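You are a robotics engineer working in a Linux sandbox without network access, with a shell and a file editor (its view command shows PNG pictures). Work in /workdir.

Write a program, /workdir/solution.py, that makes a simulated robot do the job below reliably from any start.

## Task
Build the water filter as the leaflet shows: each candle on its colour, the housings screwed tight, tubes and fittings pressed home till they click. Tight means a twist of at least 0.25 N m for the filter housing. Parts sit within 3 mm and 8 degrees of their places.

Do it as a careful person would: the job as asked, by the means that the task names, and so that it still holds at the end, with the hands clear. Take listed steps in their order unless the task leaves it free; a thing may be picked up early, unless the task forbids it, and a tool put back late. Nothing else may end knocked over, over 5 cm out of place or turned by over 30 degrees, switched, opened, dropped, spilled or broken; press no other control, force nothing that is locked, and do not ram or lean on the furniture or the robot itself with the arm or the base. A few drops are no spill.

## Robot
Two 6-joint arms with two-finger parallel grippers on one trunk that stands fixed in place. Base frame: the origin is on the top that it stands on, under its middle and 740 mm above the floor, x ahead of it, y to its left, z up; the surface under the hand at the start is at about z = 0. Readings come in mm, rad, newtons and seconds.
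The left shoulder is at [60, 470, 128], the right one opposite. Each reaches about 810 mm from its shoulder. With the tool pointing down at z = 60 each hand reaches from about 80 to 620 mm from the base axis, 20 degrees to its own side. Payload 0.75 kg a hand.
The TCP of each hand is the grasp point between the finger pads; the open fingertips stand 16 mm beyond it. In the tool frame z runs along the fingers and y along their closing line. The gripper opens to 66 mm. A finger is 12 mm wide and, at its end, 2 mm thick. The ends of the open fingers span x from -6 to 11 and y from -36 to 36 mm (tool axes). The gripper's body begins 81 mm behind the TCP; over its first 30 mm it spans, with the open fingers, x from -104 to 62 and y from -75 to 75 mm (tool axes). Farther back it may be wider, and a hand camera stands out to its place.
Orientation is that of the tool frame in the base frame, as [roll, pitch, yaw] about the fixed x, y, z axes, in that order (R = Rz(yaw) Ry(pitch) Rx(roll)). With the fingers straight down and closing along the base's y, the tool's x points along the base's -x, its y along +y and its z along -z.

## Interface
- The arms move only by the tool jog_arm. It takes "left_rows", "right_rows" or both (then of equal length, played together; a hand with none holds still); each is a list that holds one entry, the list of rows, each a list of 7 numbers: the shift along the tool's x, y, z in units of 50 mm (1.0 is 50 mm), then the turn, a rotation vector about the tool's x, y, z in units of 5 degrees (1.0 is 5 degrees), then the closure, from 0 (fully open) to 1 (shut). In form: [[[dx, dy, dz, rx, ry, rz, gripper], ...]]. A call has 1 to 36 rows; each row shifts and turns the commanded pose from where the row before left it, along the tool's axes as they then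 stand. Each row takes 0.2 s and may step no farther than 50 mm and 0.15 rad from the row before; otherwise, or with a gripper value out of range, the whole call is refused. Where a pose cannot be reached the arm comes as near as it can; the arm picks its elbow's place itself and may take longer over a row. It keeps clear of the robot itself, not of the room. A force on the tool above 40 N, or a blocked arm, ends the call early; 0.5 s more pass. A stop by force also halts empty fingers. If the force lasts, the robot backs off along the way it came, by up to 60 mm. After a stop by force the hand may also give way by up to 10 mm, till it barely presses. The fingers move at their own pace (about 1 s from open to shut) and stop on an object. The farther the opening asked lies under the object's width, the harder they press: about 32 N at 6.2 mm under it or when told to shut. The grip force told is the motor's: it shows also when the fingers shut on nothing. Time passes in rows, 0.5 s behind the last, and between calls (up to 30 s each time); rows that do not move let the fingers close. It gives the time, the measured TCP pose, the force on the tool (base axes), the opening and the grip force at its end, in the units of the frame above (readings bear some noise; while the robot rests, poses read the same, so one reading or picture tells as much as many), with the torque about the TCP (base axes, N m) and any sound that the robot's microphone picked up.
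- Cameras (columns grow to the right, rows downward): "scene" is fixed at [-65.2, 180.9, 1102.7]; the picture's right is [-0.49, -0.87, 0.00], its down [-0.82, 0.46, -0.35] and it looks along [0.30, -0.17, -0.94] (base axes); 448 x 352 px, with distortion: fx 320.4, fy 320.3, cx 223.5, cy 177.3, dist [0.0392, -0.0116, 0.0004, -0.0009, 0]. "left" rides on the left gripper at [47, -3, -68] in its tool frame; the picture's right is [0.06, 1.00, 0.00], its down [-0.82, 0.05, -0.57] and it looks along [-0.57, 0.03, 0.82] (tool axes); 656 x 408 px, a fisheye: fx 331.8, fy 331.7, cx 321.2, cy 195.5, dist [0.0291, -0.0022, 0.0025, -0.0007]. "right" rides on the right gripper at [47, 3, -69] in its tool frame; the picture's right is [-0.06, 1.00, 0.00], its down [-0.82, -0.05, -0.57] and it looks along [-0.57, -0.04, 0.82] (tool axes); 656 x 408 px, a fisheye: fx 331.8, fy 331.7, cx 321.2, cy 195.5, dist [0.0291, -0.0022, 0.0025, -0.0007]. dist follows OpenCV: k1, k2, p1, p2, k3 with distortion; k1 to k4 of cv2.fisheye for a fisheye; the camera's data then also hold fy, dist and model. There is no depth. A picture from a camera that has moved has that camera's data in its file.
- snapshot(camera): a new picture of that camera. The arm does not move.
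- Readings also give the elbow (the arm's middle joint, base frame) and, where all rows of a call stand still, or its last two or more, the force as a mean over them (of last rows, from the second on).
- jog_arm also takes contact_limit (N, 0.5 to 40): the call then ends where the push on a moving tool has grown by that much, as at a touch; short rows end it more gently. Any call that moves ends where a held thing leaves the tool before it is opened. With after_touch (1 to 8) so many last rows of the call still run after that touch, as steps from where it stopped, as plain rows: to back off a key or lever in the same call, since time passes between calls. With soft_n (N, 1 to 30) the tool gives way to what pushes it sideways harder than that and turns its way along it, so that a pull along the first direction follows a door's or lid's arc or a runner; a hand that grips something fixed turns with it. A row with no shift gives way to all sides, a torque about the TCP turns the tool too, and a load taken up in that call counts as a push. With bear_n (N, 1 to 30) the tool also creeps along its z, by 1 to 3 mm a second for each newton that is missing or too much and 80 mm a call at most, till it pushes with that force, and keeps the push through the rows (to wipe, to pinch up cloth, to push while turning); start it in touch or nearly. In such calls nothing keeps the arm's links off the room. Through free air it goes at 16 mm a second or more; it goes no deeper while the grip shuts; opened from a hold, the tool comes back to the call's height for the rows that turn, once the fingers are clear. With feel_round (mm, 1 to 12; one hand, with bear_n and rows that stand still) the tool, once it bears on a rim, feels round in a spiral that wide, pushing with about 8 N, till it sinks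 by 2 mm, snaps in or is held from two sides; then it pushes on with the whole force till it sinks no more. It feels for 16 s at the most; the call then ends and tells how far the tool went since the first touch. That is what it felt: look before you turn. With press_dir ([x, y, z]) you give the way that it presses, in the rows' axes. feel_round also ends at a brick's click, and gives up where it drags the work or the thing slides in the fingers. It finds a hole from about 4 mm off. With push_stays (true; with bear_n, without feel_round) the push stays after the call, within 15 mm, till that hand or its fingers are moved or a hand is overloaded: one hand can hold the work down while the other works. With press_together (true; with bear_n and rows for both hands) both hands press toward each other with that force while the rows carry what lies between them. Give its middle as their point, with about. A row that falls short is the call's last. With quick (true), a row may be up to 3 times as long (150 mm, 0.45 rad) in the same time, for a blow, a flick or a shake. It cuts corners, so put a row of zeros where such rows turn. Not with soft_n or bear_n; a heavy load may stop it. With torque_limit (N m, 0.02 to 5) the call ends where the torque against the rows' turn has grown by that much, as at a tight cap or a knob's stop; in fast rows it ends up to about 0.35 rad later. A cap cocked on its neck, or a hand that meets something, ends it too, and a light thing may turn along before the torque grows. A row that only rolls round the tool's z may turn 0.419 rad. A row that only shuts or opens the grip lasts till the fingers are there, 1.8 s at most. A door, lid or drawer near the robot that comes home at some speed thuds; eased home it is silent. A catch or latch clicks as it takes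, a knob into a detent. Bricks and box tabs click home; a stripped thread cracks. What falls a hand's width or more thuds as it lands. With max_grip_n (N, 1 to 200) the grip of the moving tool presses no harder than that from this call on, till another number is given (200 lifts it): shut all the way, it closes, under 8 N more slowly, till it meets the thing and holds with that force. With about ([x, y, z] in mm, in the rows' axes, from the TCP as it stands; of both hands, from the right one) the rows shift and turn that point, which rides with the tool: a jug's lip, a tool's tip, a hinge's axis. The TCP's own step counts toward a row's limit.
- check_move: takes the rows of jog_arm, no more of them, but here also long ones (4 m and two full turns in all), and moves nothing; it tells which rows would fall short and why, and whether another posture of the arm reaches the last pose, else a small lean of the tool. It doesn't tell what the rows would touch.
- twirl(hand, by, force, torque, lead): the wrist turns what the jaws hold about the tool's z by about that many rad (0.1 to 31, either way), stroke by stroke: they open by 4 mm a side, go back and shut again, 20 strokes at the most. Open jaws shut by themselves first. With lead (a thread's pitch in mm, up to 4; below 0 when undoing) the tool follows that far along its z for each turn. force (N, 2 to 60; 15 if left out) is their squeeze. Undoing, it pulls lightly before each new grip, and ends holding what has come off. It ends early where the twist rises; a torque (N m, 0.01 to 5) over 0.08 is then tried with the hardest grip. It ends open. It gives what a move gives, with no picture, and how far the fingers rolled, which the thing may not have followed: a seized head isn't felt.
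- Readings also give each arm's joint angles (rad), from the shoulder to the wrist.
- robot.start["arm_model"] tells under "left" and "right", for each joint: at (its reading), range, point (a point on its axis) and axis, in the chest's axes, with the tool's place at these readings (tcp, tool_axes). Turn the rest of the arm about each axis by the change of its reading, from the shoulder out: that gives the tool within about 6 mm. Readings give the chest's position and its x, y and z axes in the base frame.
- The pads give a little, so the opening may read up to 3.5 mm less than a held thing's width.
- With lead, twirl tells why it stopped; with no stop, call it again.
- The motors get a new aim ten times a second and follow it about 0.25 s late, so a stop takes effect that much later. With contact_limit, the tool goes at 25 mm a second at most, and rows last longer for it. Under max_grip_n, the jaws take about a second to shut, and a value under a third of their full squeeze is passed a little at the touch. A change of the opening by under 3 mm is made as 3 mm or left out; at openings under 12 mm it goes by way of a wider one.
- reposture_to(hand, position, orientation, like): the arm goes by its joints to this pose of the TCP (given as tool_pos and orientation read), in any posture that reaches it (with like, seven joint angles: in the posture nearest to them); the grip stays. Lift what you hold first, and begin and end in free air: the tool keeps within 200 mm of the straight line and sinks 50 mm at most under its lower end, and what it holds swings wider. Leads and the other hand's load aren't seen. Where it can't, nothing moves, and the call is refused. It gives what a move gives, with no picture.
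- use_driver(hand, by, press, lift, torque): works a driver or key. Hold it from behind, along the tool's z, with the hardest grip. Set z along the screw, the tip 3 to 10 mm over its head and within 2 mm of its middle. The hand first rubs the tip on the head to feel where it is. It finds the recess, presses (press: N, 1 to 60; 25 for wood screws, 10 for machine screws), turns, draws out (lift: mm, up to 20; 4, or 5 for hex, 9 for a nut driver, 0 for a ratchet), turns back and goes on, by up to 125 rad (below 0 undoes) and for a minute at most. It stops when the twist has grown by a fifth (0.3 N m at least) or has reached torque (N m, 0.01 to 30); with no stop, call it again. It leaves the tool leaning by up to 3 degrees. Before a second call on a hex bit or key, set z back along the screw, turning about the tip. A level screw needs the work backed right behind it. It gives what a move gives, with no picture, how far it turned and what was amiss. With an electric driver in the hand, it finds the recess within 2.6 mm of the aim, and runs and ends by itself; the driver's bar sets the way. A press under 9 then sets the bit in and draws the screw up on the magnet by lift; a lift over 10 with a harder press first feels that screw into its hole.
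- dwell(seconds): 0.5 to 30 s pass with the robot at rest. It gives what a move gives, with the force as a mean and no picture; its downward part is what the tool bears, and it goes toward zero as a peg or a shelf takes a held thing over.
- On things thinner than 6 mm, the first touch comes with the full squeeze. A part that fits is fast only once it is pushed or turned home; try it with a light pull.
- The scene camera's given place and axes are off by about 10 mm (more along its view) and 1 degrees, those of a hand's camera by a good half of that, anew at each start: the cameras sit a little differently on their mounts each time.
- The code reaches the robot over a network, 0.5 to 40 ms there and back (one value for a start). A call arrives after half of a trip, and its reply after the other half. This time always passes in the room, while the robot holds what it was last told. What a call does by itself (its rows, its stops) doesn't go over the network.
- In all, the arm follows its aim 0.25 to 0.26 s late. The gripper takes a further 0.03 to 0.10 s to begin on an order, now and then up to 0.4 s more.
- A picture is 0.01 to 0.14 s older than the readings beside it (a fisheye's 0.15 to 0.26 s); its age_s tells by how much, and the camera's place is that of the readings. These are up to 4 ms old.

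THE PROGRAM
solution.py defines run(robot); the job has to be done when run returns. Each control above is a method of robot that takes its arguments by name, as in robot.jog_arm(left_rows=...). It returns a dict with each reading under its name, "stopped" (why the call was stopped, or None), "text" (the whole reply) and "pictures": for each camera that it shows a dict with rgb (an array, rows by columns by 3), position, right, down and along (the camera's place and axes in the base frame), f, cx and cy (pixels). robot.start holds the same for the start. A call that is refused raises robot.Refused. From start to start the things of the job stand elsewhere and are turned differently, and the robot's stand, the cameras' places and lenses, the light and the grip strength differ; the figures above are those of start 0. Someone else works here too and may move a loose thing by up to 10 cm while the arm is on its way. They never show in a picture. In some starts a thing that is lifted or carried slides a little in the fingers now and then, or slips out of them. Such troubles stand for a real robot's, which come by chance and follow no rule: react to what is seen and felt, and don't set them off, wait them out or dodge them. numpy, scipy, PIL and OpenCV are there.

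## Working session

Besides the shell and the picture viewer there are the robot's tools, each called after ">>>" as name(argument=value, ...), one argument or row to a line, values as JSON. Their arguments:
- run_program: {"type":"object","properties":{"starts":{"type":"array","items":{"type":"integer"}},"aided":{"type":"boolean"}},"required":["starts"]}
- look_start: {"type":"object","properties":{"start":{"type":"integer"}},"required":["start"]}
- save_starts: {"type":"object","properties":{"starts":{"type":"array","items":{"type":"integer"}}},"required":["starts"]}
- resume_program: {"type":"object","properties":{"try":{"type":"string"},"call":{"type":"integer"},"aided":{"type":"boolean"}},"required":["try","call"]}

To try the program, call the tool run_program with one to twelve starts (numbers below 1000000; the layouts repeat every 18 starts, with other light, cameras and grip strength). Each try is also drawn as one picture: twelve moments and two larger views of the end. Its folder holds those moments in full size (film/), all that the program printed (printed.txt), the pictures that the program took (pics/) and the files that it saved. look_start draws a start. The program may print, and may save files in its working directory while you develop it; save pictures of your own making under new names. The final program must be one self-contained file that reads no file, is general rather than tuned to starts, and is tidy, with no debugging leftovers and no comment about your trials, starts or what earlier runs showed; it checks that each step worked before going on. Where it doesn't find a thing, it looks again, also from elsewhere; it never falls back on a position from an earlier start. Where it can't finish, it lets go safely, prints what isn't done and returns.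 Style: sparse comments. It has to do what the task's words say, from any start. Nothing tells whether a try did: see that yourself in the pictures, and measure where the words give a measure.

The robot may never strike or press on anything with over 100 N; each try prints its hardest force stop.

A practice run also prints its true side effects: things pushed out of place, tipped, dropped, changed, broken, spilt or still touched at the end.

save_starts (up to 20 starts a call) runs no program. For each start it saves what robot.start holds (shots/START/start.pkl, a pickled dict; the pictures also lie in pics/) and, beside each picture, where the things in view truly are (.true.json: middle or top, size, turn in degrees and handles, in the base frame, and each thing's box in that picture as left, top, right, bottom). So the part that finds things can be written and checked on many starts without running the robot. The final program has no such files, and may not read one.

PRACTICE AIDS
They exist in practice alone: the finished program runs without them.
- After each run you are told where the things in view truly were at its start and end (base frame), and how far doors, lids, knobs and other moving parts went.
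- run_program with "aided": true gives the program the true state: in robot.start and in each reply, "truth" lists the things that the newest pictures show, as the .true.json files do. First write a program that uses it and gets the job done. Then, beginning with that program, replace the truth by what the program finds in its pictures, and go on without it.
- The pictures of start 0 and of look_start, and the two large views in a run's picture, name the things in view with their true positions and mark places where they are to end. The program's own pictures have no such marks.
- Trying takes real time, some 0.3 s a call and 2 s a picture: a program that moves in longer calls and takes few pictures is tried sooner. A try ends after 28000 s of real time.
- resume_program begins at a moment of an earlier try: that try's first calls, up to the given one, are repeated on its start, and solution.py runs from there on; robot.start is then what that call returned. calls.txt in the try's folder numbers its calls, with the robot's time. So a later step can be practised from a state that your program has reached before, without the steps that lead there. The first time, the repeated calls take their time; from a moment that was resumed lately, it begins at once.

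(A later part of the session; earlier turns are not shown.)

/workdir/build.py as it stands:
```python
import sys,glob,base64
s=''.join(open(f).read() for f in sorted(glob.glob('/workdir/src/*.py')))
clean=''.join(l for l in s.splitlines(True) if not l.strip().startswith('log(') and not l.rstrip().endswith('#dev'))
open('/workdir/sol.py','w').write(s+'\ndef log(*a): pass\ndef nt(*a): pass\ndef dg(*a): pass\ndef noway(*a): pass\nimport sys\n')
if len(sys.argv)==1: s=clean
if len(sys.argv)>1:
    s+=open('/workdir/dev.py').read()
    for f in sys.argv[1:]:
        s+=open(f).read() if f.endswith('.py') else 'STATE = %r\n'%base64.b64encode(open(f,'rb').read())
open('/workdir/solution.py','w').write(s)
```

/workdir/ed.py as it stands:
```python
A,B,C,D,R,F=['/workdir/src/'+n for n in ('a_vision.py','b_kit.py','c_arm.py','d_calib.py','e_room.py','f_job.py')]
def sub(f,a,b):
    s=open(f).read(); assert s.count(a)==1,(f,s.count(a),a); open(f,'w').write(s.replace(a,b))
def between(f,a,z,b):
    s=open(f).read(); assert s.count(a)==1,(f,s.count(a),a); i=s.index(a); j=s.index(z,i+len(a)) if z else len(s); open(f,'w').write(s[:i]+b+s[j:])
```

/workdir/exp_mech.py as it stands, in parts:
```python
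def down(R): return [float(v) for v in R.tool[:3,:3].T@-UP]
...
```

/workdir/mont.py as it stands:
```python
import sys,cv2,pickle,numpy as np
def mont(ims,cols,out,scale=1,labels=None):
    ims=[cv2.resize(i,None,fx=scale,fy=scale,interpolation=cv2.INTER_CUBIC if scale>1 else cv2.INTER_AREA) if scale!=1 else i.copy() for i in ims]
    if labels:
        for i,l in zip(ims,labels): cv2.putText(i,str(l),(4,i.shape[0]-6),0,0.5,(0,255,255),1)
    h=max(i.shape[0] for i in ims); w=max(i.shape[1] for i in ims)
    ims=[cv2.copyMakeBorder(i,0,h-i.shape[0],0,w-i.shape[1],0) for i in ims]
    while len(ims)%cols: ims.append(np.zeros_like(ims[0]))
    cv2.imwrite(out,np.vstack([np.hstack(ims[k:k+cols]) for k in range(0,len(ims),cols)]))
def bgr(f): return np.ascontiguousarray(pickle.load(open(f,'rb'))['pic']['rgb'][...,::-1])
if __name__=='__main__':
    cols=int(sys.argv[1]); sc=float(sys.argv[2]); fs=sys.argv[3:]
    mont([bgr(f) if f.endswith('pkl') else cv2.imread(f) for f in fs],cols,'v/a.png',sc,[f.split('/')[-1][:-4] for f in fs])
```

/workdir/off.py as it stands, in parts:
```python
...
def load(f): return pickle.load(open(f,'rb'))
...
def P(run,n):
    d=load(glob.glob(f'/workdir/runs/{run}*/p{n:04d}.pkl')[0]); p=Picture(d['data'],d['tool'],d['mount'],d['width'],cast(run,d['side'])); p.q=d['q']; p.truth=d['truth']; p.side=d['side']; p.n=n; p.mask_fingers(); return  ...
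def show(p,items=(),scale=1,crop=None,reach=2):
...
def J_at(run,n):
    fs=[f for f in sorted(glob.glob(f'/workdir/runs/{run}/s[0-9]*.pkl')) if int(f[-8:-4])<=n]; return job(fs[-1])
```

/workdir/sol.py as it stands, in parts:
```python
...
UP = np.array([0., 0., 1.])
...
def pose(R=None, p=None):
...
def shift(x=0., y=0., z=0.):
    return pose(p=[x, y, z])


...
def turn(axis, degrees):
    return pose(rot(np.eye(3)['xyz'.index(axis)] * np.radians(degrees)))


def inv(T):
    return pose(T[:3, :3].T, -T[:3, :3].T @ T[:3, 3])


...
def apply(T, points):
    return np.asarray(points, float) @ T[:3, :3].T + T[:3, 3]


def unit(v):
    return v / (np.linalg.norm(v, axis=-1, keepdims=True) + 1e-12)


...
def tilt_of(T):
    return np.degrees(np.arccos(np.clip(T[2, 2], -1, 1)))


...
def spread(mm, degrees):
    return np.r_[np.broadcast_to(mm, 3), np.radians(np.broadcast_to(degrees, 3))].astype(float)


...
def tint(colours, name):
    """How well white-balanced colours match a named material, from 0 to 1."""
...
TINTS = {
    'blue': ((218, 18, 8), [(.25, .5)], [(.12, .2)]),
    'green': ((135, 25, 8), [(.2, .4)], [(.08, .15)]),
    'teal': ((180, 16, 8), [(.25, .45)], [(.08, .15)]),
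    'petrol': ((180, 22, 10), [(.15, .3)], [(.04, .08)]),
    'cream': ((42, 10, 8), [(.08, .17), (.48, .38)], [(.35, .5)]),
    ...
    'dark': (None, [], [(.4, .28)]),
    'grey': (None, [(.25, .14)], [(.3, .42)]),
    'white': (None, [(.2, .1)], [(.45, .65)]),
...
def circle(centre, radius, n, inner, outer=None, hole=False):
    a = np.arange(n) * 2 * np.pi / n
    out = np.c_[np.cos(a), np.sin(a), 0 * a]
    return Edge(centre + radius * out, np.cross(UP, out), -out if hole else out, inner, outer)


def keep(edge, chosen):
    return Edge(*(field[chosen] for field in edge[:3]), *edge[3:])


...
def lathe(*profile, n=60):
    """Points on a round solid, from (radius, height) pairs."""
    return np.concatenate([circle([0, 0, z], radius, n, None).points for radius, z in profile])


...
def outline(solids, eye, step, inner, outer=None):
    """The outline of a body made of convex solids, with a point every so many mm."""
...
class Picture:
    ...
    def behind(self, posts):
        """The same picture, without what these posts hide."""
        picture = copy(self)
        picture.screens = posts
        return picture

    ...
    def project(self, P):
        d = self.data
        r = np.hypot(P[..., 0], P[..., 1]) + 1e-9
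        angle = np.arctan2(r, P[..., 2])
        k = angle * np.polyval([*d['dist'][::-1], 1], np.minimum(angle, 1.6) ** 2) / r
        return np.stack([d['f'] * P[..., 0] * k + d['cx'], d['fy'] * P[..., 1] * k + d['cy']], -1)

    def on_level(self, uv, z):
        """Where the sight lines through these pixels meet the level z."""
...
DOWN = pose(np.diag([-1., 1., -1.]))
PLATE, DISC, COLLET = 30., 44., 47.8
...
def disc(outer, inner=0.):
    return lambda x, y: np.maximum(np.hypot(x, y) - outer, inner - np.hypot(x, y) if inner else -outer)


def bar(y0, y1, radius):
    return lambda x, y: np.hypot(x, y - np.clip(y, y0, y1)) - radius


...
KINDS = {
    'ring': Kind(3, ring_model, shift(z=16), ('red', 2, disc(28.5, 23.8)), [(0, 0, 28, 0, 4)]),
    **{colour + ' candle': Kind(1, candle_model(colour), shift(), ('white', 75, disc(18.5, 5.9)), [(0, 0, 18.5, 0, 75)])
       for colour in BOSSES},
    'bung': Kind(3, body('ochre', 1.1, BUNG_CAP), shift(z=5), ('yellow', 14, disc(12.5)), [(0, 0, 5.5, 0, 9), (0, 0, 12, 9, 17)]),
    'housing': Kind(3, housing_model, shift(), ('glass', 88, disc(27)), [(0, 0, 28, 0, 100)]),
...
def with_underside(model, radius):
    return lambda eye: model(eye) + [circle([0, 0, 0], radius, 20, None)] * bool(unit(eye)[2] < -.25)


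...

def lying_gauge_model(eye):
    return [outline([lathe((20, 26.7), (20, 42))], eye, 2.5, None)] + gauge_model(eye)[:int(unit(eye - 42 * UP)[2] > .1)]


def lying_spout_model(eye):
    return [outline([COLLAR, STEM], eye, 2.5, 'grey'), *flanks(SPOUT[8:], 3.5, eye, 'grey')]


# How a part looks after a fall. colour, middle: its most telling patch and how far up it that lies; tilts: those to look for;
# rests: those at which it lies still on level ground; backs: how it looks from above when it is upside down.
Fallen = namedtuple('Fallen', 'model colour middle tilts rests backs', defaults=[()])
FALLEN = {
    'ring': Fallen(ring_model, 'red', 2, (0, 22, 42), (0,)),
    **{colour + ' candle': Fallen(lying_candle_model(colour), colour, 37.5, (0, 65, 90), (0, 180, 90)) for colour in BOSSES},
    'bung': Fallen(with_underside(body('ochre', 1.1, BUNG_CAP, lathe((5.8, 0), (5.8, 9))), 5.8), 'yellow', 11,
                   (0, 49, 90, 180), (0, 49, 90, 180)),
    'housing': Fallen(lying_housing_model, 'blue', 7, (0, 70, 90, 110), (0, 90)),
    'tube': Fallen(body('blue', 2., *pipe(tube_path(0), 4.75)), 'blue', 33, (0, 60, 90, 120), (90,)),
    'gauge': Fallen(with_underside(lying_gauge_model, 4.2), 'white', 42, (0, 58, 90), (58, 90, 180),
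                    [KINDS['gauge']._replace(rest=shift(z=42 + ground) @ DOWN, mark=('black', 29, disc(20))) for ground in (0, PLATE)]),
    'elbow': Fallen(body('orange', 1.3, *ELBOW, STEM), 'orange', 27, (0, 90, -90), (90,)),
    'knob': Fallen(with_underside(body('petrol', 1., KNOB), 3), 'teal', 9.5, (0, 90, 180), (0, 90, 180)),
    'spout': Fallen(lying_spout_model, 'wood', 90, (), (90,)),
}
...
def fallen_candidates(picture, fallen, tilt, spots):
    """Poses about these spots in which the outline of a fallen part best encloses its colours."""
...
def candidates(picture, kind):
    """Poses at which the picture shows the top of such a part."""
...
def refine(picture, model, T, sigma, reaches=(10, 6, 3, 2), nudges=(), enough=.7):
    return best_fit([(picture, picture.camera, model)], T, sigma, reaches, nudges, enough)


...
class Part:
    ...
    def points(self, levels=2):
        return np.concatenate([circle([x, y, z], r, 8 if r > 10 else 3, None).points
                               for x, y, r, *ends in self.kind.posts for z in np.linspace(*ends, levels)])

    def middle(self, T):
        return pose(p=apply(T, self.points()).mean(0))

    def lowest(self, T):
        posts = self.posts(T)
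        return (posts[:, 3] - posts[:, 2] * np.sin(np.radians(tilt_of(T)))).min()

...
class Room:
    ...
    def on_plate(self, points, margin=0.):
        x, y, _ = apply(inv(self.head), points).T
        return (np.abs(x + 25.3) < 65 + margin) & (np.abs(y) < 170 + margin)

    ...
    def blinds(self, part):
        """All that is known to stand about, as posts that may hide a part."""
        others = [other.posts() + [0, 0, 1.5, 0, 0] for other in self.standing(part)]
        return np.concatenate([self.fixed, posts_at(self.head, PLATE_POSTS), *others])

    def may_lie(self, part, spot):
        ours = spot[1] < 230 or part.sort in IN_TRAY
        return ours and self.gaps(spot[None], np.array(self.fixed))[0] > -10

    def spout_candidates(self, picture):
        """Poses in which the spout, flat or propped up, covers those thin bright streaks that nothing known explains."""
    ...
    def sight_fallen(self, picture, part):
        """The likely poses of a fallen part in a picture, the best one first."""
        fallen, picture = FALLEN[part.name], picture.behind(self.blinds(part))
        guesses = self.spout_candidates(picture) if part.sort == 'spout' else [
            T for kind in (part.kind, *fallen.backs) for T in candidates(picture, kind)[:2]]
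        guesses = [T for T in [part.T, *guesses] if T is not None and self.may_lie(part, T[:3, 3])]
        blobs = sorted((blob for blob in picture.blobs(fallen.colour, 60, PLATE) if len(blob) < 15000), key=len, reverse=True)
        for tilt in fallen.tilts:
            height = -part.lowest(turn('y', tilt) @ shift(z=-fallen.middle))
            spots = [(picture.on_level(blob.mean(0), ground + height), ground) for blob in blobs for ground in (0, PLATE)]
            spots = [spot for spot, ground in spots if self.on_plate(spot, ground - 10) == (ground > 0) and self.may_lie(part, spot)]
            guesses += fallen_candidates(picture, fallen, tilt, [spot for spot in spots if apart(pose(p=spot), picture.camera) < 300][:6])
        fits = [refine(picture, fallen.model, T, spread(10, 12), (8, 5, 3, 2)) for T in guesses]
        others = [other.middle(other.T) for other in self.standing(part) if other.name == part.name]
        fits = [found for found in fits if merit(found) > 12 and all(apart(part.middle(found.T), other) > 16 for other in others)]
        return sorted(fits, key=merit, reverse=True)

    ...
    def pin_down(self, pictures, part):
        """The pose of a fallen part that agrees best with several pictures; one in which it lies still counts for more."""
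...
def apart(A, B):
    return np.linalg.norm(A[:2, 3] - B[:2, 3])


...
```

View /workdir/v/a.png

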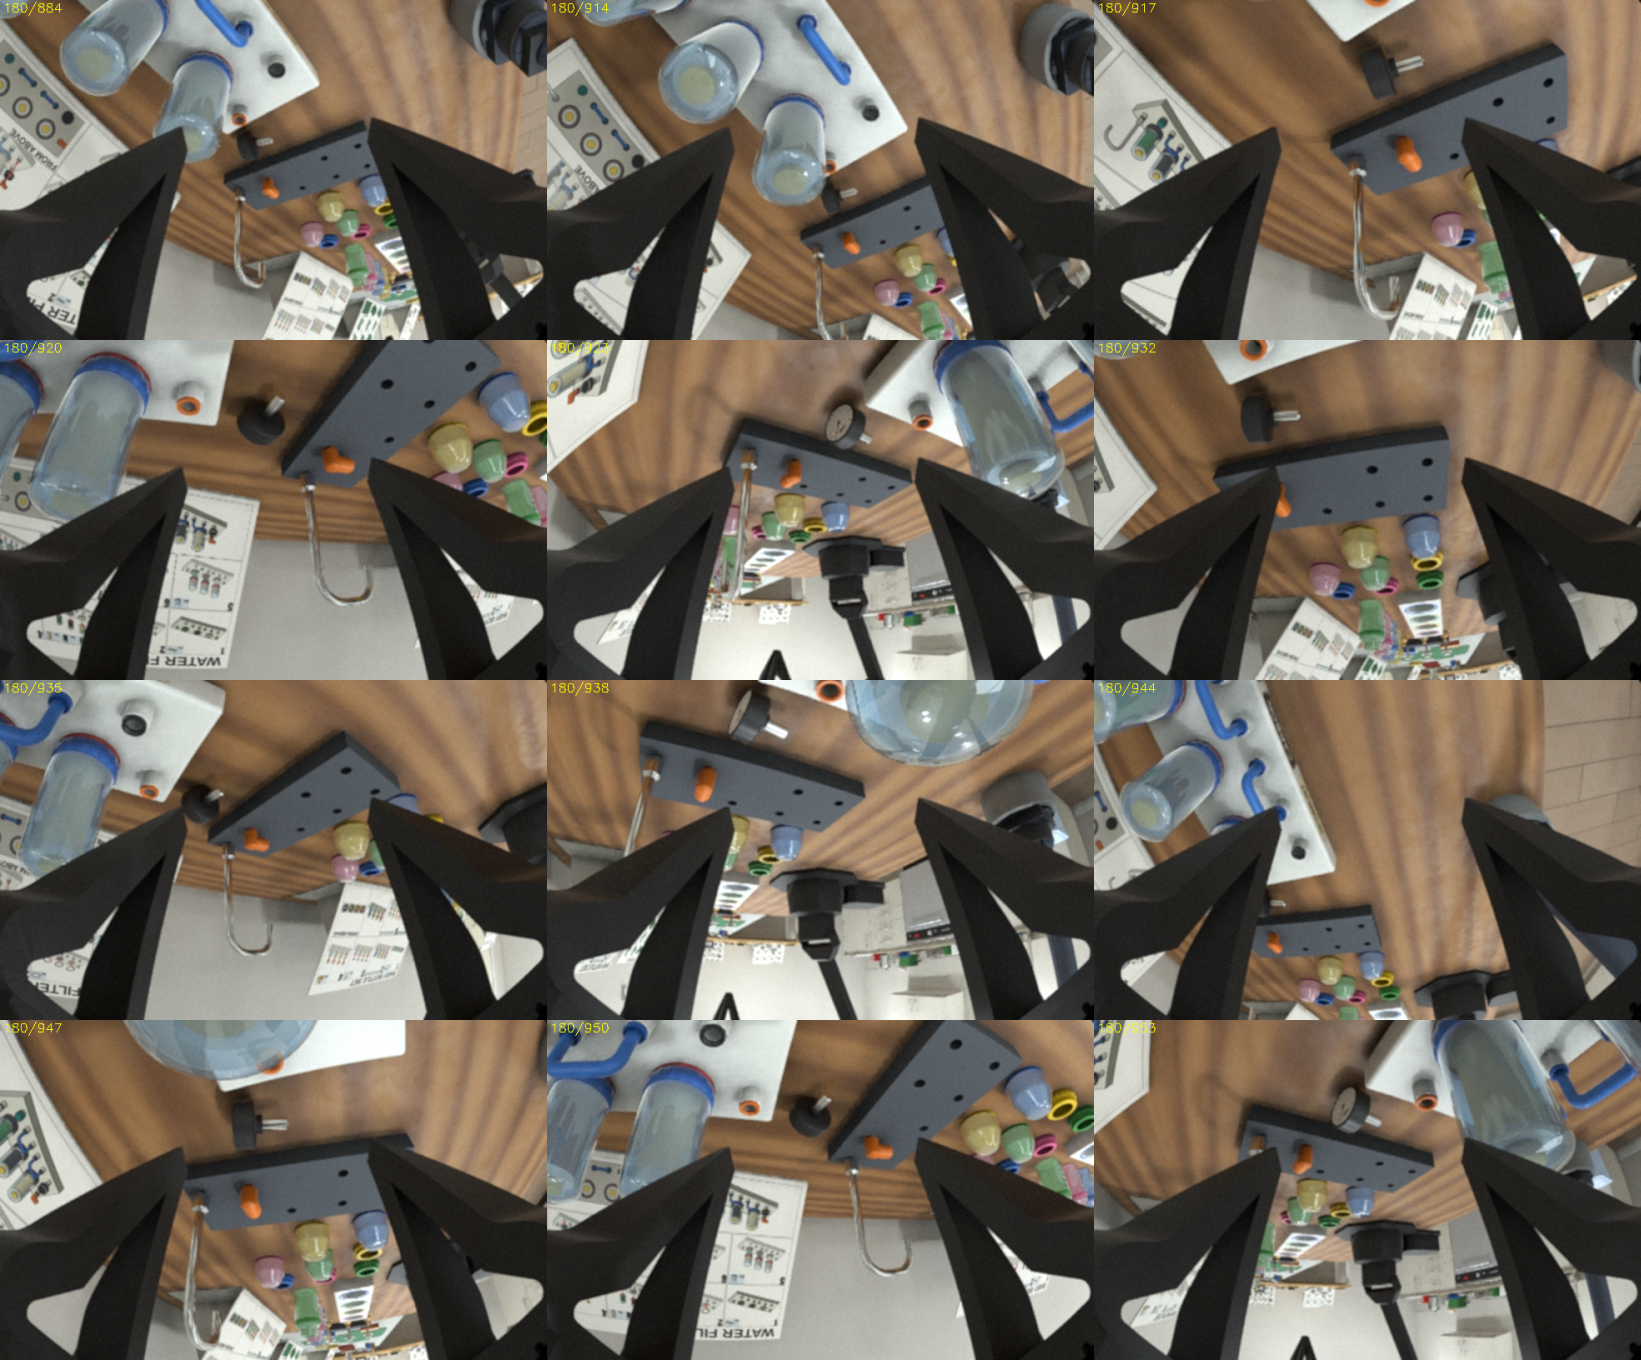

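```bash
cd /workdir && sed -n 136,255p src/a_vision.py; sed -n 301,450p src/a_vision.py; sed -n 295,440p src/e_room.py
```

```text
def keep(edge, chosen):
    return Edge(*(field[chosen] for field in edge[:3]), *edge[3:])


def facing(edge, eye):
    return (edge.outward * unit(eye - edge.points)).sum(1)


def far(edge, eye, limit=.05):
    return keep(edge, facing(edge, eye) < limit)


def near(edge, eye, limit=.05):
    return keep(edge, facing(edge, eye) > limit)


def seam(radius, z, way, eye, inner):
    """The near half of a line round a cylinder, at which its colour ends on the way up or down."""
    edge = near(circle([0, 0, z], radius, 48, inner), eye, .2)
    return edge._replace(outward=0 * edge.outward + way * UP)


def flanks(path, radius, eye, inner, outer=None):
    """The two outlines of a round bar that runs along path."""
    path = np.asarray(path, float)
    along = unit(np.gradient(path, axis=0))
    sight = eye - path
    across = sight - (sight * along).sum(1)[:, None] * along
    k = np.minimum(radius / np.linalg.norm(across, axis=1), 1)[:, None]
    clear = (np.linalg.norm(across, axis=1) > .25 * np.linalg.norm(sight, axis=1)) & (k[:, 0] < .95)
    edges = []
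    for side in (-1, 1):
        out = k * unit(across) + side * np.sqrt(1 - k * k) * unit(np.cross(along, across))
        edges.append(keep(Edge(path + radius * out, along, out, inner, outer), clear))
    return edges


def post(z0, z1, n, x=0., y=0.):
    return np.c_[np.full(n, x), np.full(n, y), np.linspace(z0, z1, n)]


def bend(y, z, radius, first, last, n=8):
    a = np.radians(np.linspace(first, last, n))
    return np.c_[0 * a, y + radius * np.cos(a), z + radius * np.sin(a)]


def lathe(*profile, n=60):
    """Points on a round solid, from (radius, height) pairs."""
    return np.concatenate([circle([0, 0, z], radius, n, None).points for radius, z in profile])


def pipe(path, radius):
    """The convex pieces of a round bar that runs along a path in the y-z plane."""
    legs = unit(np.diff(path, axis=0))
    cuts = [apply(pose(np.c_[[1, 0, 0], np.cross(along, [1, 0, 0]), along], p), lathe((radius, 0), n=36))
            for p, along in zip(path, unit(np.r_[legs[:1], legs] + np.r_[legs, legs[-1:]]))]
    return [np.r_[a, b] for a, b in zip(cuts, cuts[1:])]


def outline(solids, eye, step, inner, outer=None):
    """The outline of a body made of convex solids, with a point every so many mm."""
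    sight = np.concatenate(solids).mean(0) - eye
    right = unit(np.cross(sight, np.eye(3)[np.abs(sight).argmin()]))
    frame = np.c_[right, np.cross(unit(sight), right)] * (sight @ sight)
    hulls, pieces = [], []

    def flatten(points):
        return (points - eye) @ frame / ((points - eye) @ sight)[:, None]

    for points in solids:
        flat = flatten(points)
        hull = cv2.convexHull(flat.astype(np.float32), returnPoints=False)[:, 0]
        hull = np.r_[hull, hull[0]]
        sides = np.diff(flat[hull], axis=0)
        run = np.r_[0, np.linalg.norm(sides, axis=1).cumsum()]
        share, k = np.modf(np.interp(np.arange(step / 2, run[-1], step), run, np.arange(len(run))))
        a, b = points[hull[k.astype(int)]], points[hull[k.astype(int) + 1]]
        spots = a + share[:, None] * (b - a)
        out = unit(np.cross(b - a, spots - eye))
        pieces.append((spots, unit(b - a), out * np.sign((out * (spots - points.mean(0))).sum(1))[:, None]))
        hulls.append((flat[hull[:-1]], unit(sides[:, ::-1] * [-1, 1])))
    edge = Edge(*map(np.concatenate, zip(*pieces)), inner, outer)
    flat = flatten(edge.points + .1 * edge.outward)
    depth = np.max([(flat @ inward.T - (corners * inward).sum(1)).min(1) for corners, inward in hulls], 0)
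    return keep(edge, depth < .03)


def body(colour, step, *solids):
    return lambda eye: [outline(solids, eye, step, colour)]


def placed(model, T):
    back, R = inv(T), T[:3, :3].T
    return lambda eye: [Edge(apply(T, e.points), e.tangents @ R, e.outward @ R, *e[3:]) for e in model(apply(back, eye))]


def finger_model(width):
    def model(eye):
        edges = []
        for s in (-1, 1):
            y = width / 2
            front, back = np.array([8.66, s * (y - .24), 14.76]), np.array([-1.18, s * (y - .24), 14.76])
            root, rim, ridge = np.array([-21.17, s * (y + 5.36), -40]), front + [0, s * 1.97, 0], [15.54, s * (y + 17), -20]
            edges += [line(.85 * front + .15 * back, .15 * front + .85 * back, [0, -s, 1], 12, 'dark'),
                      line(.95 * back + .05 * root, root, [-1, -s, 0], 30, 'dark'),
                      line(.95 * rim + .05 * np.array(ridge), ridge, [1, s, 1], 30, 'dark')]
        return edges
    return model


def in_sight(eye, points, posts):
    x, y, radius, z0, z1 = (np.array(posts) - [*eye[:2], 0, eye[2], eye[2]]).T
    dx, dy, dz = (points - eye + 1e-9).T[..., None]
    t0, t1 = np.sort([z0 / dz, z1 / dz], 0).clip(0, 1)
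    t = np.clip((dx * x + dy * y) / (dx * dx + dy * dy), t0, t1)
    return ((t1 <= t0) | (np.hypot(t * dx - x, t * dy - y) > radius)).all(1)


        for _ in range(6):
            angle = bent / np.polyval([*d['dist'][::-1], 1], angle ** 2)
        C = self.camera
        ray = np.concatenate([np.sin(angle) * xy / bent, np.cos(angle)], -1) @ C[:3, :3].T
        return C[:3, 3] + ray * (z - C[2, 3]) / np.minimum(ray[..., 2:], -1e-3)

    def sample(self, uv):
        grid = uv.reshape(len(uv), -1, 2).astype(np.float32)
        return cv2.remap(self.img, grid, None, cv2.INTER_CUBIC, borderMode=cv2.BORDER_REPLICATE).reshape(*uv.shape[:-1], 3)

    def shows(self, Pc):
        """Which points, given in the camera's frame, are neither masked nor behind a known post."""
        uv = self.project(Pc)
        h, w = self.free.shape
        ok = (self.free[np.clip(uv[:, 1], 0, h - 1).astype(int), np.clip(uv[:, 0], 0, w - 1).astype(int)] > 0) & (Pc[:, 2] > 15)
        return ok & in_sight(self.camera[:3, 3], apply(self.camera, Pc), self.screens) if len(self.screens) else ok

    def blobs(self, name, least=25, level=0.):
        """The pixels of each patch of a material that could lie at a level."""
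        mask = ((tint(self.img, name) > .5) & (self.free > 0)).astype(np.uint8)
        if len(self.screens):
            mask[mask > 0] = self.shows(apply(inv(self.camera), self.on_level(np.argwhere(mask)[:, ::-1], level)))
        count, labels, stats, _ = cv2.connectedComponentsWithStats(mask)
        return [np.argwhere(labels == i)[:, ::-1] for i in range(1, count) if stats[i, 4] >= least]

    def plan_view(self, z, reach=np.inf):
        """The picture as seen from above on the level z, 2 mm a pixel: colours, validity and each pixel's place."""
        C = self.camera
        half = int(min(1.5 * (C[2, 3] - z) + 40, reach) / 2)
        span = 2 * np.arange(-half, half + 1)
        spots = np.stack([*np.meshgrid(C[0, 3] + span, C[1, 3] + span), np.full((len(span),) * 2, z)], -1)
        local = apply(inv(C), spots)
        return self.sample(self.project(local)), self.shows(local.reshape(-1, 3)).reshape(len(span), -1), spots

    def trace(self, T, edge, reach):
        """Looks across an edge, placed by T in the camera's frame, for where it really is."""
        edge = keep(edge, self.shows(apply(T, edge.points)))
        if not len(edge.points):
            return np.zeros((0, 3)), np.zeros((0, 2)), np.zeros((0, 2)), 0
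        uv = self.project(apply(T, edge.points))
        along = unit(self.project(apply(T, edge.points + .3 * edge.tangents)) - uv)
        normal = along[:, ::-1] * [-1, 1]
        outward = self.project(apply(T, edge.points + .3 * edge.outward)) - uv
        normal *= np.where((normal * outward).sum(1) < 0, -1, 1)[:, None]
        gap = 4
        steps = np.arange(-int(2 * reach) - gap - 1, int(2 * reach) + gap + 2) * .5
        grid = uv[:, None] + steps[None, :, None] * normal[:, None]
        colours = sum(self.sample(grid + k * along[:, None]) for k in (-1, 0, 1)) / 3
        slope = np.linalg.norm(colours[:, 2:] - colours[:, :-2], axis=2)[:, gap - 1:1 - gap]
        inside = tint(colours, edge.inner)
        match = inside[:, :-2 * gap] * tint(colours, edge.outer)[:, 2 * gap:]
        if edge.inner:
            match = match * (1 - .7 * inside[:, 2 * gap:])
        steps = steps[gap:-gap]
        peak = (slope[:, 1:-1] >= slope[:, 2:]) & (slope[:, 1:-1] > slope[:, :-2])
        score = peak * match[:, 1:-1] * np.sqrt(slope[:, 1:-1]) * (1 - .4 * (steps[1:-1] / reach) ** 2)
        i, j = np.arange(len(uv)), score.argmax(1) + 1
        before, top, after = slope[i, j - 1], slope[i, j], slope[i, j + 1]
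        offset = steps[j] + .25 * (before - after) / np.minimum(before - 2 * top + after, -1e-6)
        ok = (score[i, j - 1] > 0) & (match[i, j] > .2) & (top * np.minimum(1.5 * match[i, j], 1) ** 2 > .025)
        return edge.points[ok], (uv + offset[:, None] * normal)[ok], normal[ok], len(uv)


def fit(views, T0, sigma, reaches=(12, 6, 3, 2), start=None):
    """Fits a pose near T0 to the edges of views: (picture, camera pose, model) each."""
    x = np.zeros(6) if start is None else to_vec(inv(T0) @ start)
    for reach in reaches:
        found, tried = [], 0
        for picture, camera, model in views:
            T = inv(camera) @ T0 @ from_vec(x)
            traces = [picture.trace(T, edge, reach) for edge in model(inv(T)[:3, 3])]
            found.append((picture, inv(camera) @ T0, *(np.concatenate([t[k] for t in traces]) for k in range(3))))
            tried += sum(t[3] for t in traces)

        def misses(x):
            D = from_vec(x)
            return np.concatenate([((p.project(apply(T @ D, P)) - uv) * n).sum(1) for p, T, P, uv, n in found])

        for scale in (reach / 2, reach / 3, reach / 4, reach / 4):
            r = misses(x)
            J = np.array([(misses(x + 1e-5 * e) - r) * 1e5 for e in np.eye(6)]).T
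            w = 1 / (1 + (r / scale) ** 2) / max(1., reach / 4) ** 2
            x = x - np.linalg.solve(J.T @ (J * w[:, None]) + np.diag(sigma ** -2.), J.T @ (w * r) + x / sigma ** 2)
    depths = np.concatenate([apply(T @ from_vec(x), P)[:, 2] for _, T, P, _, _ in found])
    return Fit(T0 @ from_vec(x), int((np.abs(misses(x)) < np.clip(140 / depths, 1, 1.6)).sum()), tried)


def best_fit(views, T0, sigma, reaches, nudges, enough=.7):
    """The same, begun again from nudged poses for as long as too few of the edges are found."""
    best = fit(views, T0, sigma, reaches)
    for nudge in nudges:
        if best.hits > enough * best.tried:
            break
        found = fit(views, T0 @ nudge, sigma, reaches)
        if found.hits > 1.1 * best.hits + 2:
            best = found
    return best


def around(distance, n=6):
    return [pose(p=p) for p in circle([0, 0, 0], distance, n, None).points]
def apart(A, B):
    return np.linalg.norm(A[:2, 3] - B[:2, 3])


def strain(arm, T):
    """How awkward a pose is for an arm."""
    stretch = np.linalg.norm(T[:3, 3] - 200 * T[:3, 2] - arm.points[1])
    q = arm.joints_for(T) if stretch < 600 else None
    if q is None or arm.elbow_room(q) < 0 or q[4] < .4:
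        return np.inf
    wrist, *sides = np.linalg.norm((apply(T, [(0, 0, -200), (0, 57, -49), (0, 0, -49), (0, -57, -49)]) - arm.points[1])[:, :2], axis=1)
    excess = np.maximum([(stretch - 500) / 30, (170 - wrist) / 30, (150 - min(sides)) / 7, (.7 - abs(q[4])) / .1], 0)
    return np.sum(excess ** 2) + (q[5] / 1.2) ** 2 + q[3] ** 2


def cost(room, arm, poses, hand, posts, bound=np.inf, low=False):
    total = 0.
    for T in poses:
        spare = room.spare(T, hand, posts, low)
        total += ((max(14 - spare, 0) / 6) ** 2 + 30 * max(-spare, 0)) / len(poses)
    for T in poses:
        total += strain(arm, T) / len(poses) if total < bound else 0
    if total < bound and T[2, 3] < 160 and strain(arm, raised(arm, T, 160)) == np.inf:
        total += 50
    return total


def raised(arm, T, level):
    """T brought up to a level, and toward the shoulder or nearer to upright if it has to be."""
    T = shift(z=max(level - T[2, 3], 0)) @ T
    inward = unit((arm.points[1] - T[:3, 3] + 200 * T[:3, 2]) * [1, 1, 0])
    for _ in range(20):
        if np.linalg.norm(T[:3, 3] - 200 * T[:3, 2] - arm.points[1]) > 599.9:
            T = pose(p=5 * inward) @ T
    leaning = (pose(rot(share * np.cross(T[:3, 2], -UP)) @ T[:3, :3], T[:3, 3]) for share in (0, .2, .4, .7, 1))
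    return next((U for U in leaning if arm.joints_for(U) is not None), T)


def straight(arm, first, last):
    """Joint goals that carry the tool along a straight line; None if it cannot go there."""
    A, B = arm.true_pose(first), arm.true_pose(last)
    steps = int(np.abs(last - first).max() / .12 + apart(A, B) / 50) + 2
    way = [arm.joints_for(pose(arm.true_pose(q)[:3, :3], p))
           for q, p in zip(np.linspace(first, last, steps), np.linspace(A[:3, 3], B[:3, 3], steps))]
    return None if any(q is None for q in way) or np.abs(np.diff(way, axis=0)).max() > .4 else way


def crossings(arm, start, goal):
    """Ways from above one pose to above another: the direct ones from low to high, then those round by the middle of the table."""
    for detour, level in [*product([None], range(60, 361, 30)), *product((60, 120), (180, 240, 300))]:
        corners = [raised(arm, start, level), raised(arm, goal, level)]
        if detour:
            corners[1:1] = [raised(arm, pose(p=detour * unit(([330, -200, 0] - T[:3, 3]) * [2, 1, 0])) @ T, level) for T in corners]
        if apart(corners[0], start) > 12:
            corners[:0] = [raised(arm, start, height) for height in np.linspace(start[2, 3], level, 4)[1:-1]]
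        corners = [arm.joints_for(T) for T in corners]
        if any(q is None for q in corners):
            continue
        legs = list(zip(corners, corners[1:]))
        yield [q for a, b in legs for q in np.linspace(a, b, int(np.abs((b - a) * [2.5, 2, 2, 1, 1, 1]).max() / .12) + 2)]
        lines = [straight(arm, a, b) for a, b in legs]
        if all(lines):
            yield sum(lines, [])


def leg(arm, first, last):
    """The joints on the way from one joint goal to the next."""
    A, B = arm.chain(first)[0], arm.chain(last)[0]
    way = [(A @ from_vec(share * to_vec(inv(A) @ B)), first + share * (last - first)) for share in (.2, .4, .6, .8)]
    return [q for q in (arm.solve(*step) for step in way) if q is not None]


def route(room, arm, goal, part=None):
    """Joint goals up, over and down to a pose, on the first way that is clear for the hand and what it holds; and the stride for it."""
    last, best = None if goal is None else arm.joints_for(goal), (-12, None)
    if last is None:
        return None
    posts, hand, start = room.posts(part), hand_points(max(arm.width, OPEN * (1 - arm.closure))), arm.tool
    load = apply(part.hold, part.points()) if part else hand[:12]
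    floor = 45 if all(other.fitted for other in room.parts if other.name == 'housing') else 100
    ends, cramped = [min(room.spare(T, hand, posts), 0) for T in (start, goal)], min(arm.elbow_room(arm.q) + 3, 0)

    def spare(T):
        away = min(apart(T, start), apart(T, goal), 40)
        wanted = min(10, *(end + .1 * np.linalg.norm(T[:3, 3] - E[:3, 3]) * (away > 5) for end, E in zip(ends, (start, goal))))
        below = min(room.gaps(apply(T, load), posts).min(), apply(T, load)[:, 2].min() - floor) - .4 * away if away > 5 else np.inf
        return min(room.spare(T, hand, posts) - wanted, below)

    for over in crossings(arm, start, goal):
        least = np.inf
        for q in over:
            least = min(least, spare(arm.true_pose(q))) if least > best[0] else least
        if least > best[0] + 1:
            legs = leg(arm, arm.q, over[0]) + leg(arm, over[-1], last)
            least = min(least, *(spare(arm.true_pose(q)) for q in legs), *(2 * (arm.elbow_room(q) - cramped) for q in over + legs))
        if least > best[0] + 1:
            best = least, ([*over[:-1:2], over[-1], last], 45. if least > -1 else 12.)
        if best[0] > -1:
            break
    if best[0] < -1: log(' tight way', best[0], noway(room, arm, goal, part))  #dev
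    return best[1]


def follow(arm, way):
    if way is None:
        raise Trouble('there is no clear way for the %s arm' % arm.side)
    goals, stride = way
    if arm.drive([q for q, before in zip(goals, [arm.q] + goals) if np.abs(q - before).max() > 1e-4] or goals[-1:], stride, wait=1):
        raise Trouble('the %s arm was stopped on its way' % arm.side)


def travel(room, arm, goal, part=None):
    follow(arm, route(room, arm, goal, part))


def vantage(room, arm, spot, height=275, best_lean=0, unlike=(), sought=None):
    """A good pose from which to look down on a spot, well apart from where some pictures were taken."""
    hand, posts, best = hand_points(OPEN), room.posts(), (np.inf, None)
    target, screens = circle([*spot[:2], 8 + PLATE * room.on_plate([*spot[:2], 0])], 12, 6, None).points, room.blinds(sought)
    for lean in (0, 15, 30, -15):
        for yaw in range(-180, 180, 20):
            T = hand_at([*spot[:2], 0], yaw, lean)
            sight = T[:3, :3] @ [-.33, 0, 1]
            T[:3, 3] += sight * height / sight[2] - T[:3, :3] @ arm.mount[:3, 3]
            score = ((lean - best_lean) / 15) ** 2 + sum((max(200 - apart(T @ arm.mount, p.camera), 0) / 50) ** 2 for p in unlike)
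            score += 20 * np.mean(~in_sight((T @ arm.mount)[:3, 3], target, screens)) if sought else 0
            score += cost(room, arm, [T], hand, posts, best[0] - score)
            if score < best[0]:
                best = score, T
    return best[1] if best[0] < 70 else None
```

```bash
cd /workdir && cat > t3.py <<'E'
from off import *
import sol
run='043_start180'
ims=[]
sol.TINTS['soot']=(None,[],[(.3,.2)])
for n in (884,914,917,920,923,947):
    p=P(run,n); hsv=cv2.cvtColor(np.maximum(p.img,1e-3),cv2.COLOR_RGB2HSV)
    T=shift(340,37,25); u,v=p.project(apply(inv(p.camera),T[:3,3])).astype(int); print(n,hsv[v,u], [hsv[int(v),int(u)] for u,v in p.project(apply(inv(p.camera),[[270,105,22.],[300,125,22]]))])
    im=show(p); m=(tint(p.img,'soot')>.5)&(p.free>0); im[m]=(255,0,255); ims.append(im)
mont(ims,3,'v/a.png',.8)
E
python3 t3.py
```

```text
884 [315.51   0.03   0.18] [array([221.17,   0.12,   0.44], dtype=float32), array([216.67,   0.13,   0.43], dtype=float32)]
914 [232.34   0.04   0.21] [array([219.97,   0.1 ,   0.44], dtype=float32), array([221.55,   0.12,   0.46], dtype=float32)]
917 [201.1    0.04   0.22] [array([227.05,   0.12,   0.48], dtype=float32), array([31.66,  0.16,  0.16], dtype=float32)]
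920 [320.4    0.03   0.16] [array([222.18,   0.13,   0.45], dtype=float32), array([225.77,   0.1 ,   0.44], dtype=float32)]
923 [27.19  0.17  0.35] [array([227.68,   0.11,   0.45], dtype=float32), array([219.41,   0.11,   0.47], dtype=float32)]
947 [244.32   0.04   0.2 ] [array([217.64,   0.11,   0.44], dtype=float32), array([219.93,   0.11,   0.43], dtype=float32)]
```

View /workdir/v/a.png

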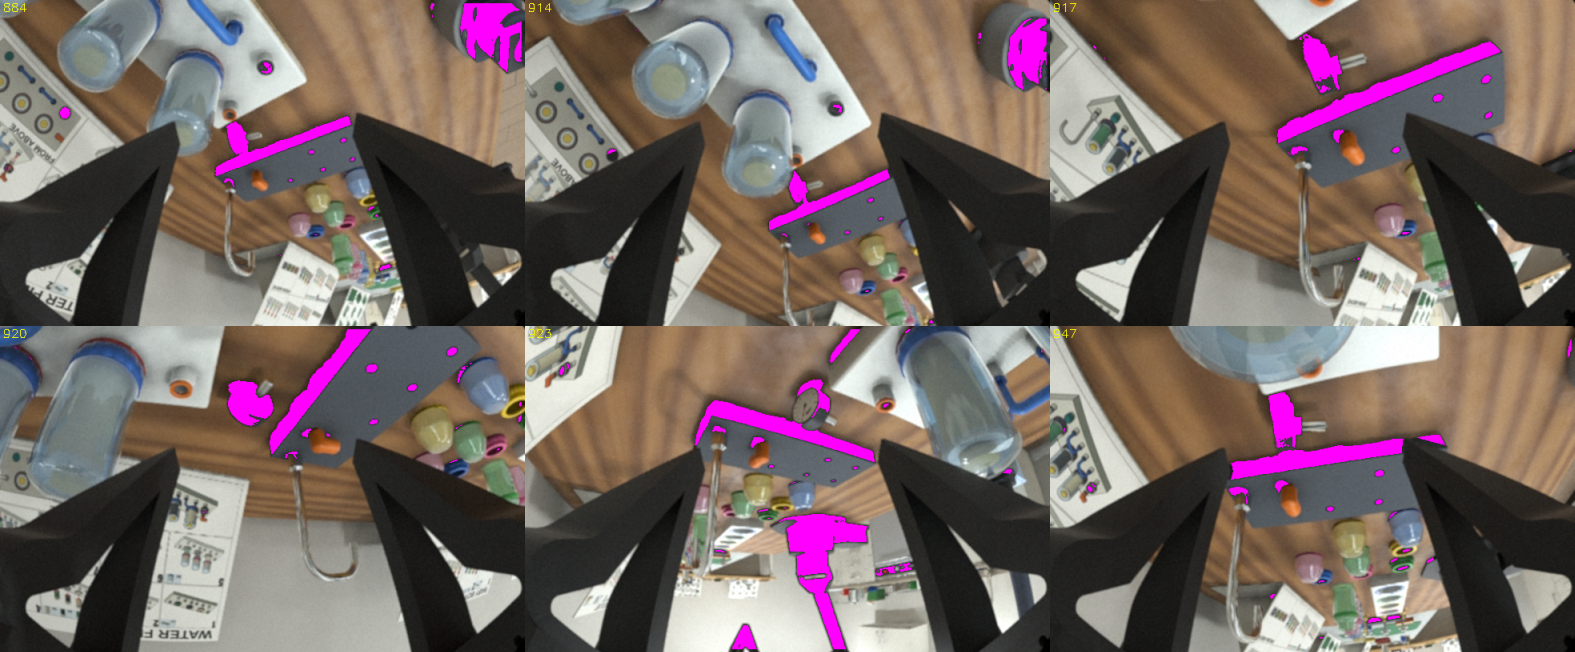

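```bash
cd /workdir && python3 - <<'E'
from ed import *
sub(A,"""    'grey': (None,""","""    'soot': (None, [], [(.32, .2)]),
    'pale': (None, [(.35, .22)], [(.24, .34)]),
    'grey': (None,""")
between(B,"def lying_gauge_model(eye):","def lying_spout_model","""def lying_gauge_model(eye):
    edge = outline([lathe((20, 26.7), (20, 42)), lathe((4.4, 0), (4.4, 26.7))], eye, 2., None)
    edges = [keep(edge._replace(inner='dark'), edge.points[:, 2] > 26.5), keep(edge, edge.points[:, 2] < 17)]
    return edges + [circle([0, 0, 42], 18.3, 60, 'pale', 'dark')] * bool(unit(eye - 42 * UP)[2] > .15)


""")
between(B,"    'gauge': Fallen(","    'elbow': Fallen","""    'gauge': Fallen(with_underside(lying_gauge_model, 4.2), 'white', 42, (0, 58, 90), (58, 90, 180),
                    [KINDS['gauge']._replace(rest=shift(z=ground) @ rest, mark=mark, yaws=yaws) for ground in (0, PLATE)
                     for rest, mark, yaws in ((shift(z=42) @ DOWN, ('black', 29, disc(20)), [0]),
                                              (shift(z=20) @ turn('y', 90), ('soot', 34, bar(-10, 10, 12)), range(0, 180, 30)))]),
""")
sub(B,"backs: how it looks from above when it is upside down.","backs: its looks from above when that patch is turned away.")
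between(R,"        guesses = self.spout_candidates(picture) if part.sort == 'spout' else [","        fits = [refine(picture, fallen.model, T, spread(10, 12)","""        guesses = self.spout_candidates(picture) if part.sort == 'spout' else candidates(picture, part.kind)[:2]
        backs = [T for kind in fallen.backs for T in candidates(picture, kind)[:2]]
        guesses = [T for T in [part.T, *guesses, *backs] if T is not None and self.may_lie(part, T[:3, 3])]
        blobs = sorted((blob for blob in picture.blobs(fallen.colour, 60, PLATE) if len(blob) < 15000), key=len, reverse=True)
        pixels = [picture.project(apply(inv(picture.camera), part.middle(T)[:3, 3])) for T in backs if tilt_of(T) < 120]
        pixels += [blob.mean(0) for blob in blobs]
        for tilt in fallen.tilts:
            height = -part.lowest(turn('y', tilt) @ shift(z=-fallen.middle))
            spots = [(picture.on_level(pixel, ground + height), ground) for pixel in pixels for ground in (0, PLATE)]
            spots = [spot for spot, ground in spots if self.on_plate(spot, ground - 10) == (ground > 0) and self.may_lie(part, spot)]
            spots = [spot for spot in spots if apart(pose(p=spot), picture.camera) < 300]
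            guesses += fallen_candidates(picture, fallen, tilt, spots[:6 + len(fallen.backs)])
""")
E
python3 build.py exp.py; cat > t4.py <<'E'
from off import *
import time,sys
run='043_start180'
J=J_at(run,862); room=J.room; part=next(p for p in room.parts if p.name=='gauge'); part.lost=True; part.T=shift(250,30,150)
def d(f): return '%s t%d y%d %d/%d'%(part.middle(f.T)[:3,3].round(),tilt_of(f.T),np.degrees(np.arctan2(f.T[1,2],f.T[0,2])),f.hits,f.tried)
for n in (884,896,908,911,914,917,920,923,926,929,932,935,938,941,944,956,959):
    t=time.time(); fs=room.sight_fallen(P(run,n),part); print(n,[d(f) for f in fs[:3]],round(time.time()-t,1))
for ns in ((884,887,890,893),(914,917,920,923),(929,932,935,938),(944,947,950,953),(1142,1145,1148,1151),(1154,1157,1160,1163)):
    try: print(ns,d(room.pin_down([P(run,n) for n in ns],part)))
    except Exception as e: print(ns,repr(e))
E
python3 t4.py
```

```text
884 [] 9.2
896 [] 9.1
908 [] 10.3
911 ['[345.  43.   5.] t93 y-11 76/97', '[345.  43.   5.] t93 y-11 75/96', '[315.  20.  47.] t88 y-20 41/76'] 9.6
914 [] 9.4
917 [] 5.9
920 ['[337.  37.  16.] t88 y-12 54/93'] 5.0
923 [] 5.5
926 ['[346.  44.   4.] t92 y-11 75/97', '[346.  44.   4.] t92 y-11 75/97', '[327.  31.  29.] t90 y-11 64/97'] 11.0
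929 [] 10.2
932 ['[342.  42.   9.] t90 y-11 69/96', '[311.  70.  19.] t54 y87 39/73'] 6.4
935 [] 5.7
938 [] 7.9
941 ['[305.  10.  50.] t89 y-23 31/55'] 13.6
944 ['[210.  63.  26.] t42 y87 43/73'] 11.8
956 [] 13.5
959 [] 15.5
(884, 887, 890, 893) [336.  36.  19.] t89 y-14 157/313
(914, 917, 920, 923) [337.  38.  19.] t89 y-10 180/356
(929, 932, 935, 938) [337.  37.  19.] t90 y-11 145/312
(944, 947, 950, 953) [337.  39.  20.] t90 y-10 199/349
(1142, 1145, 1148, 1151) [336.  38.  19.] t90 y-11 169/312
(1154, 1157, 1160, 1163) [337.  38.  19.] t90 y-11 171/353
```

```bash
cd /workdir && cat > t5.py <<'E'
from off import *
import time,sys
run='043_start180'
J=J_at(run,862); room=J.room; part=next(p for p in room.parts if p.name=='gauge'); part.lost=True; part.T=shift(250,30,150)
fl=FALLEN['gauge']
try: T=load('T.pkl')
except: T=room.pin_down([P(run,n) for n in (944,947,950,953)],part).T; pickle.dump(T,open('T.pkl','wb'))
ims=[]
for n in (884,914,917,920,923,932,938,947):
    p=P(run,n).behind(room.blinds(part)); f=refine(p,fl.model,T,spread(2,.01),(5,3,2)); 
    print(n,f.hits,f.tried,[[(round(apart(part.middle(C),part.middle(T)))) for C in candidates(p,k)] for k in fl.backs])
    ims.append(show(p,[(f.T,fl.model)],4,(part.middle(T)[:3,3],45)))
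mont(ims,4,'v/a.png')
E
python3 t5.py
```

```text
884 36 77 [[14, 132, 105, 275, 59], [16, 125, 60, 47, 89, 33], [19, 126, 282], [39, 24, 122, 40, 70, 8]]
914 26 55 [[103, 15, 78, 55], [65, 96, 44, 39, 68, 8], [93, 18], [35, 89, 41, 3, 31]]
917 37 74 [[11, 133], [13, 64, 35, 39, 89, 121, 62], [13, 62], [37, 25, 17, 44, 99]]
920 51 93 [[16, 67], [45, 36, 50, 19, 87], [19], [37, 59, 17, 92]]
923 84 134 [[121, 60, 83, 91, 45, 10], [102, 49, 74, 81, 55, 36], [66, 86, 16], [79, 39, 49, 10]]
932 38 77 [[13, 132], [56, 33, 12, 57, 122, 87], [15], [24, 23, 30, 59, 111]]
938 73 133 [[3, 55, 130, 94, 46, 81], [70, 111, 81, 40, 38, 18], [230, 27, 67, 92, 60], [54, 24, 8, 78, 48, 228]]
947 38 63 [[92, 14, 57, 71], [82, 57, 45, 4, 37], [15, 70], [31, 64, 28, 28]]
```

View /workdir/v/a.png

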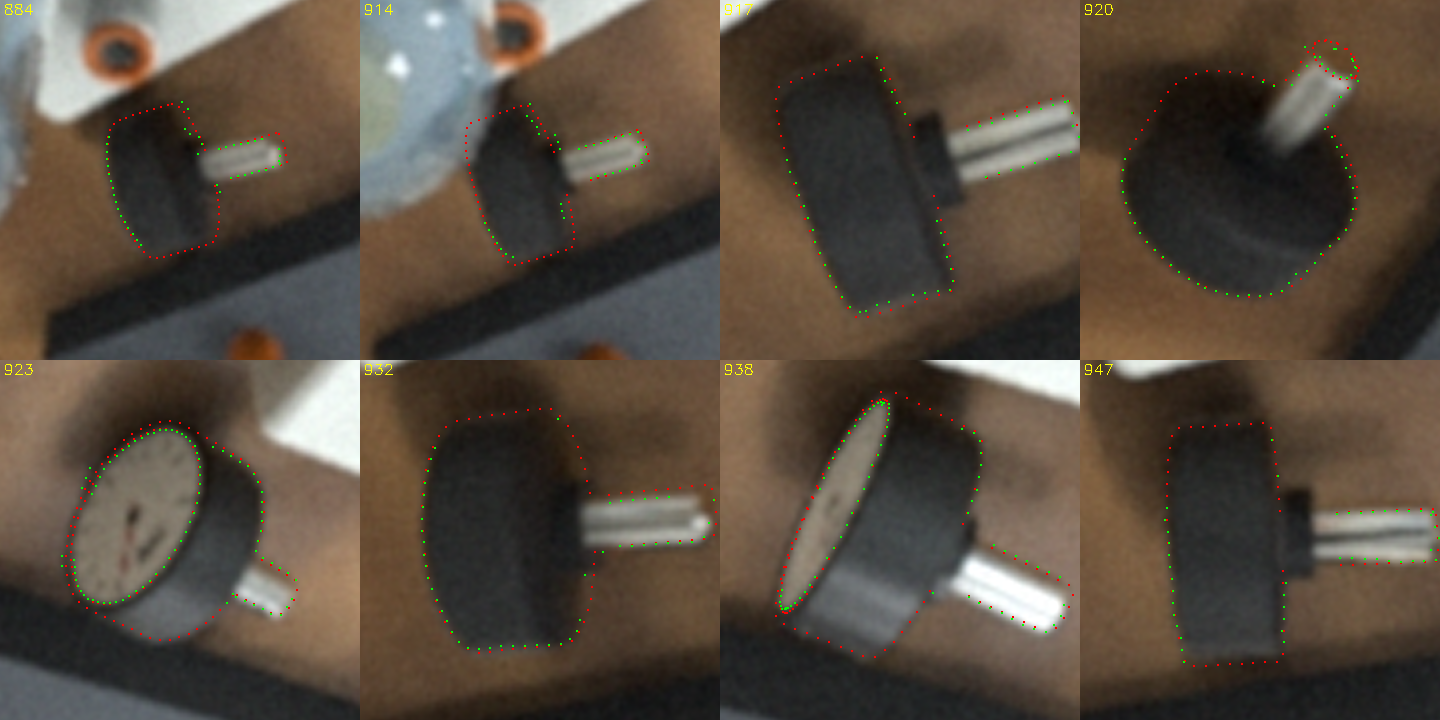

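```bash
cd /workdir && python3 - <<'E'
from ed import *
sub(A,"""    'soot': (None, [], [(.32, .2)]),
""","")
between(B,"    'gauge': Fallen(","    'elbow': Fallen","""    'gauge': Fallen(with_underside(lying_gauge_model, 4.2), 'white', 42, (0, 58, 90), (58, 90, 180),
                    [KINDS['gauge']._replace(rest=shift(z=42 + ground) @ DOWN, mark=('black', 29, disc(20))) for ground in (0, PLATE)]),
""")
sub(B,"backs: its looks from above when that patch is turned away.","backs: how it looks from above when that patch is turned away.")
sub(R," for T in backs if tilt_of(T) < 120]"," for T in backs]")
sub(B,"edge._replace(inner='dark')","edge._replace(inner='black')")
E
python3 build.py exp.py; python3 t5.py | cut -d' ' -f1-3 | tr '\n' ';'; echo; sed -i "s/edge._replace(inner='black')/edge/" sol.py; python3 t5.py | cut -d' ' -f1-3 | tr '\n' ';'; echo; python3 build.py exp.py; python3 t4.py
```

```text
884 40 77;914 31 55;917 43 74;920 40 93;923 84 134;932 36 77;938 70 133;947 41 63;
884 50 77;914 36 55;917 62 74;920 61 93;923 98 134;932 43 77;938 93 133;947 47 63;
884 ['[340.  41.  16.] t85 y-14 49/74', '[340.  41.  15.] t85 y-14 48/74'] 9.0
896 [] 7.6
908 ['[339.  26.  33.] t91 y-12 64/134', '[336.  43.  14.] t90 y-12 64/134'] 10.1
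911 ['[345.  44.   4.] t91 y-11 75/96', '[345.  43.   5.] t91 y-11 72/95'] 9.5
914 ['[324.  25.  52.] t83 y-3 35/64'] 8.1
917 ['[338.  40.  16.] t89 y-11 55/74', '[338.  40.  16.] t89 y-11 53/74'] 4.2
920 [] 4.1
923 [] 4.7
926 ['[346.  43.   5.] t90 y-11 75/97', '[346.  44.   4.] t91 y-11 75/98', '[346.  43.   5.] t91 y-11 73/96'] 7.6
929 [] 8.1
932 ['[343.  43.   8.] t89 y-11 60/77', '[343.  42.   9.] t89 y-11 58/77', '[343.  43.   8.] t89 y-11 58/77'] 4.8
935 [] 4.2
938 ['[336.  41.  15.] t90 y-11 68/133'] 4.1
941 [] 7.6
944 [] 7.9
956 ['[335.  45.  13.] t93 y-9 44/73', '[335.  40.  18.] t92 y-7 43/73', '[335.  45.  12.] t93 y-9 43/73'] 10.7
959 ['[337.  37.  22.] t85 y-13 51/73', '[340.  41.  16.] t73 y-22 49/73', '[337.  37.  21.] t85 y-13 48/72'] 8.4
(884, 887, 890, 893) [337.  37.  19.] t86 y-13 173/314
(914, 917, 920, 923) [337.  39.  19.] t89 y-11 189/355
(929, 932, 935, 938) [337.  38.  19.] t90 y-11 153/316
(944, 947, 950, 953) [337.  39.  19.] t89 y-10 190/348
(1142, 1145, 1148, 1151) [336.  38.  19.] t90 y-11 156/313
(1154, 1157, 1160, 1163) [337.  38.  19.] t90 y-11 168/355
```

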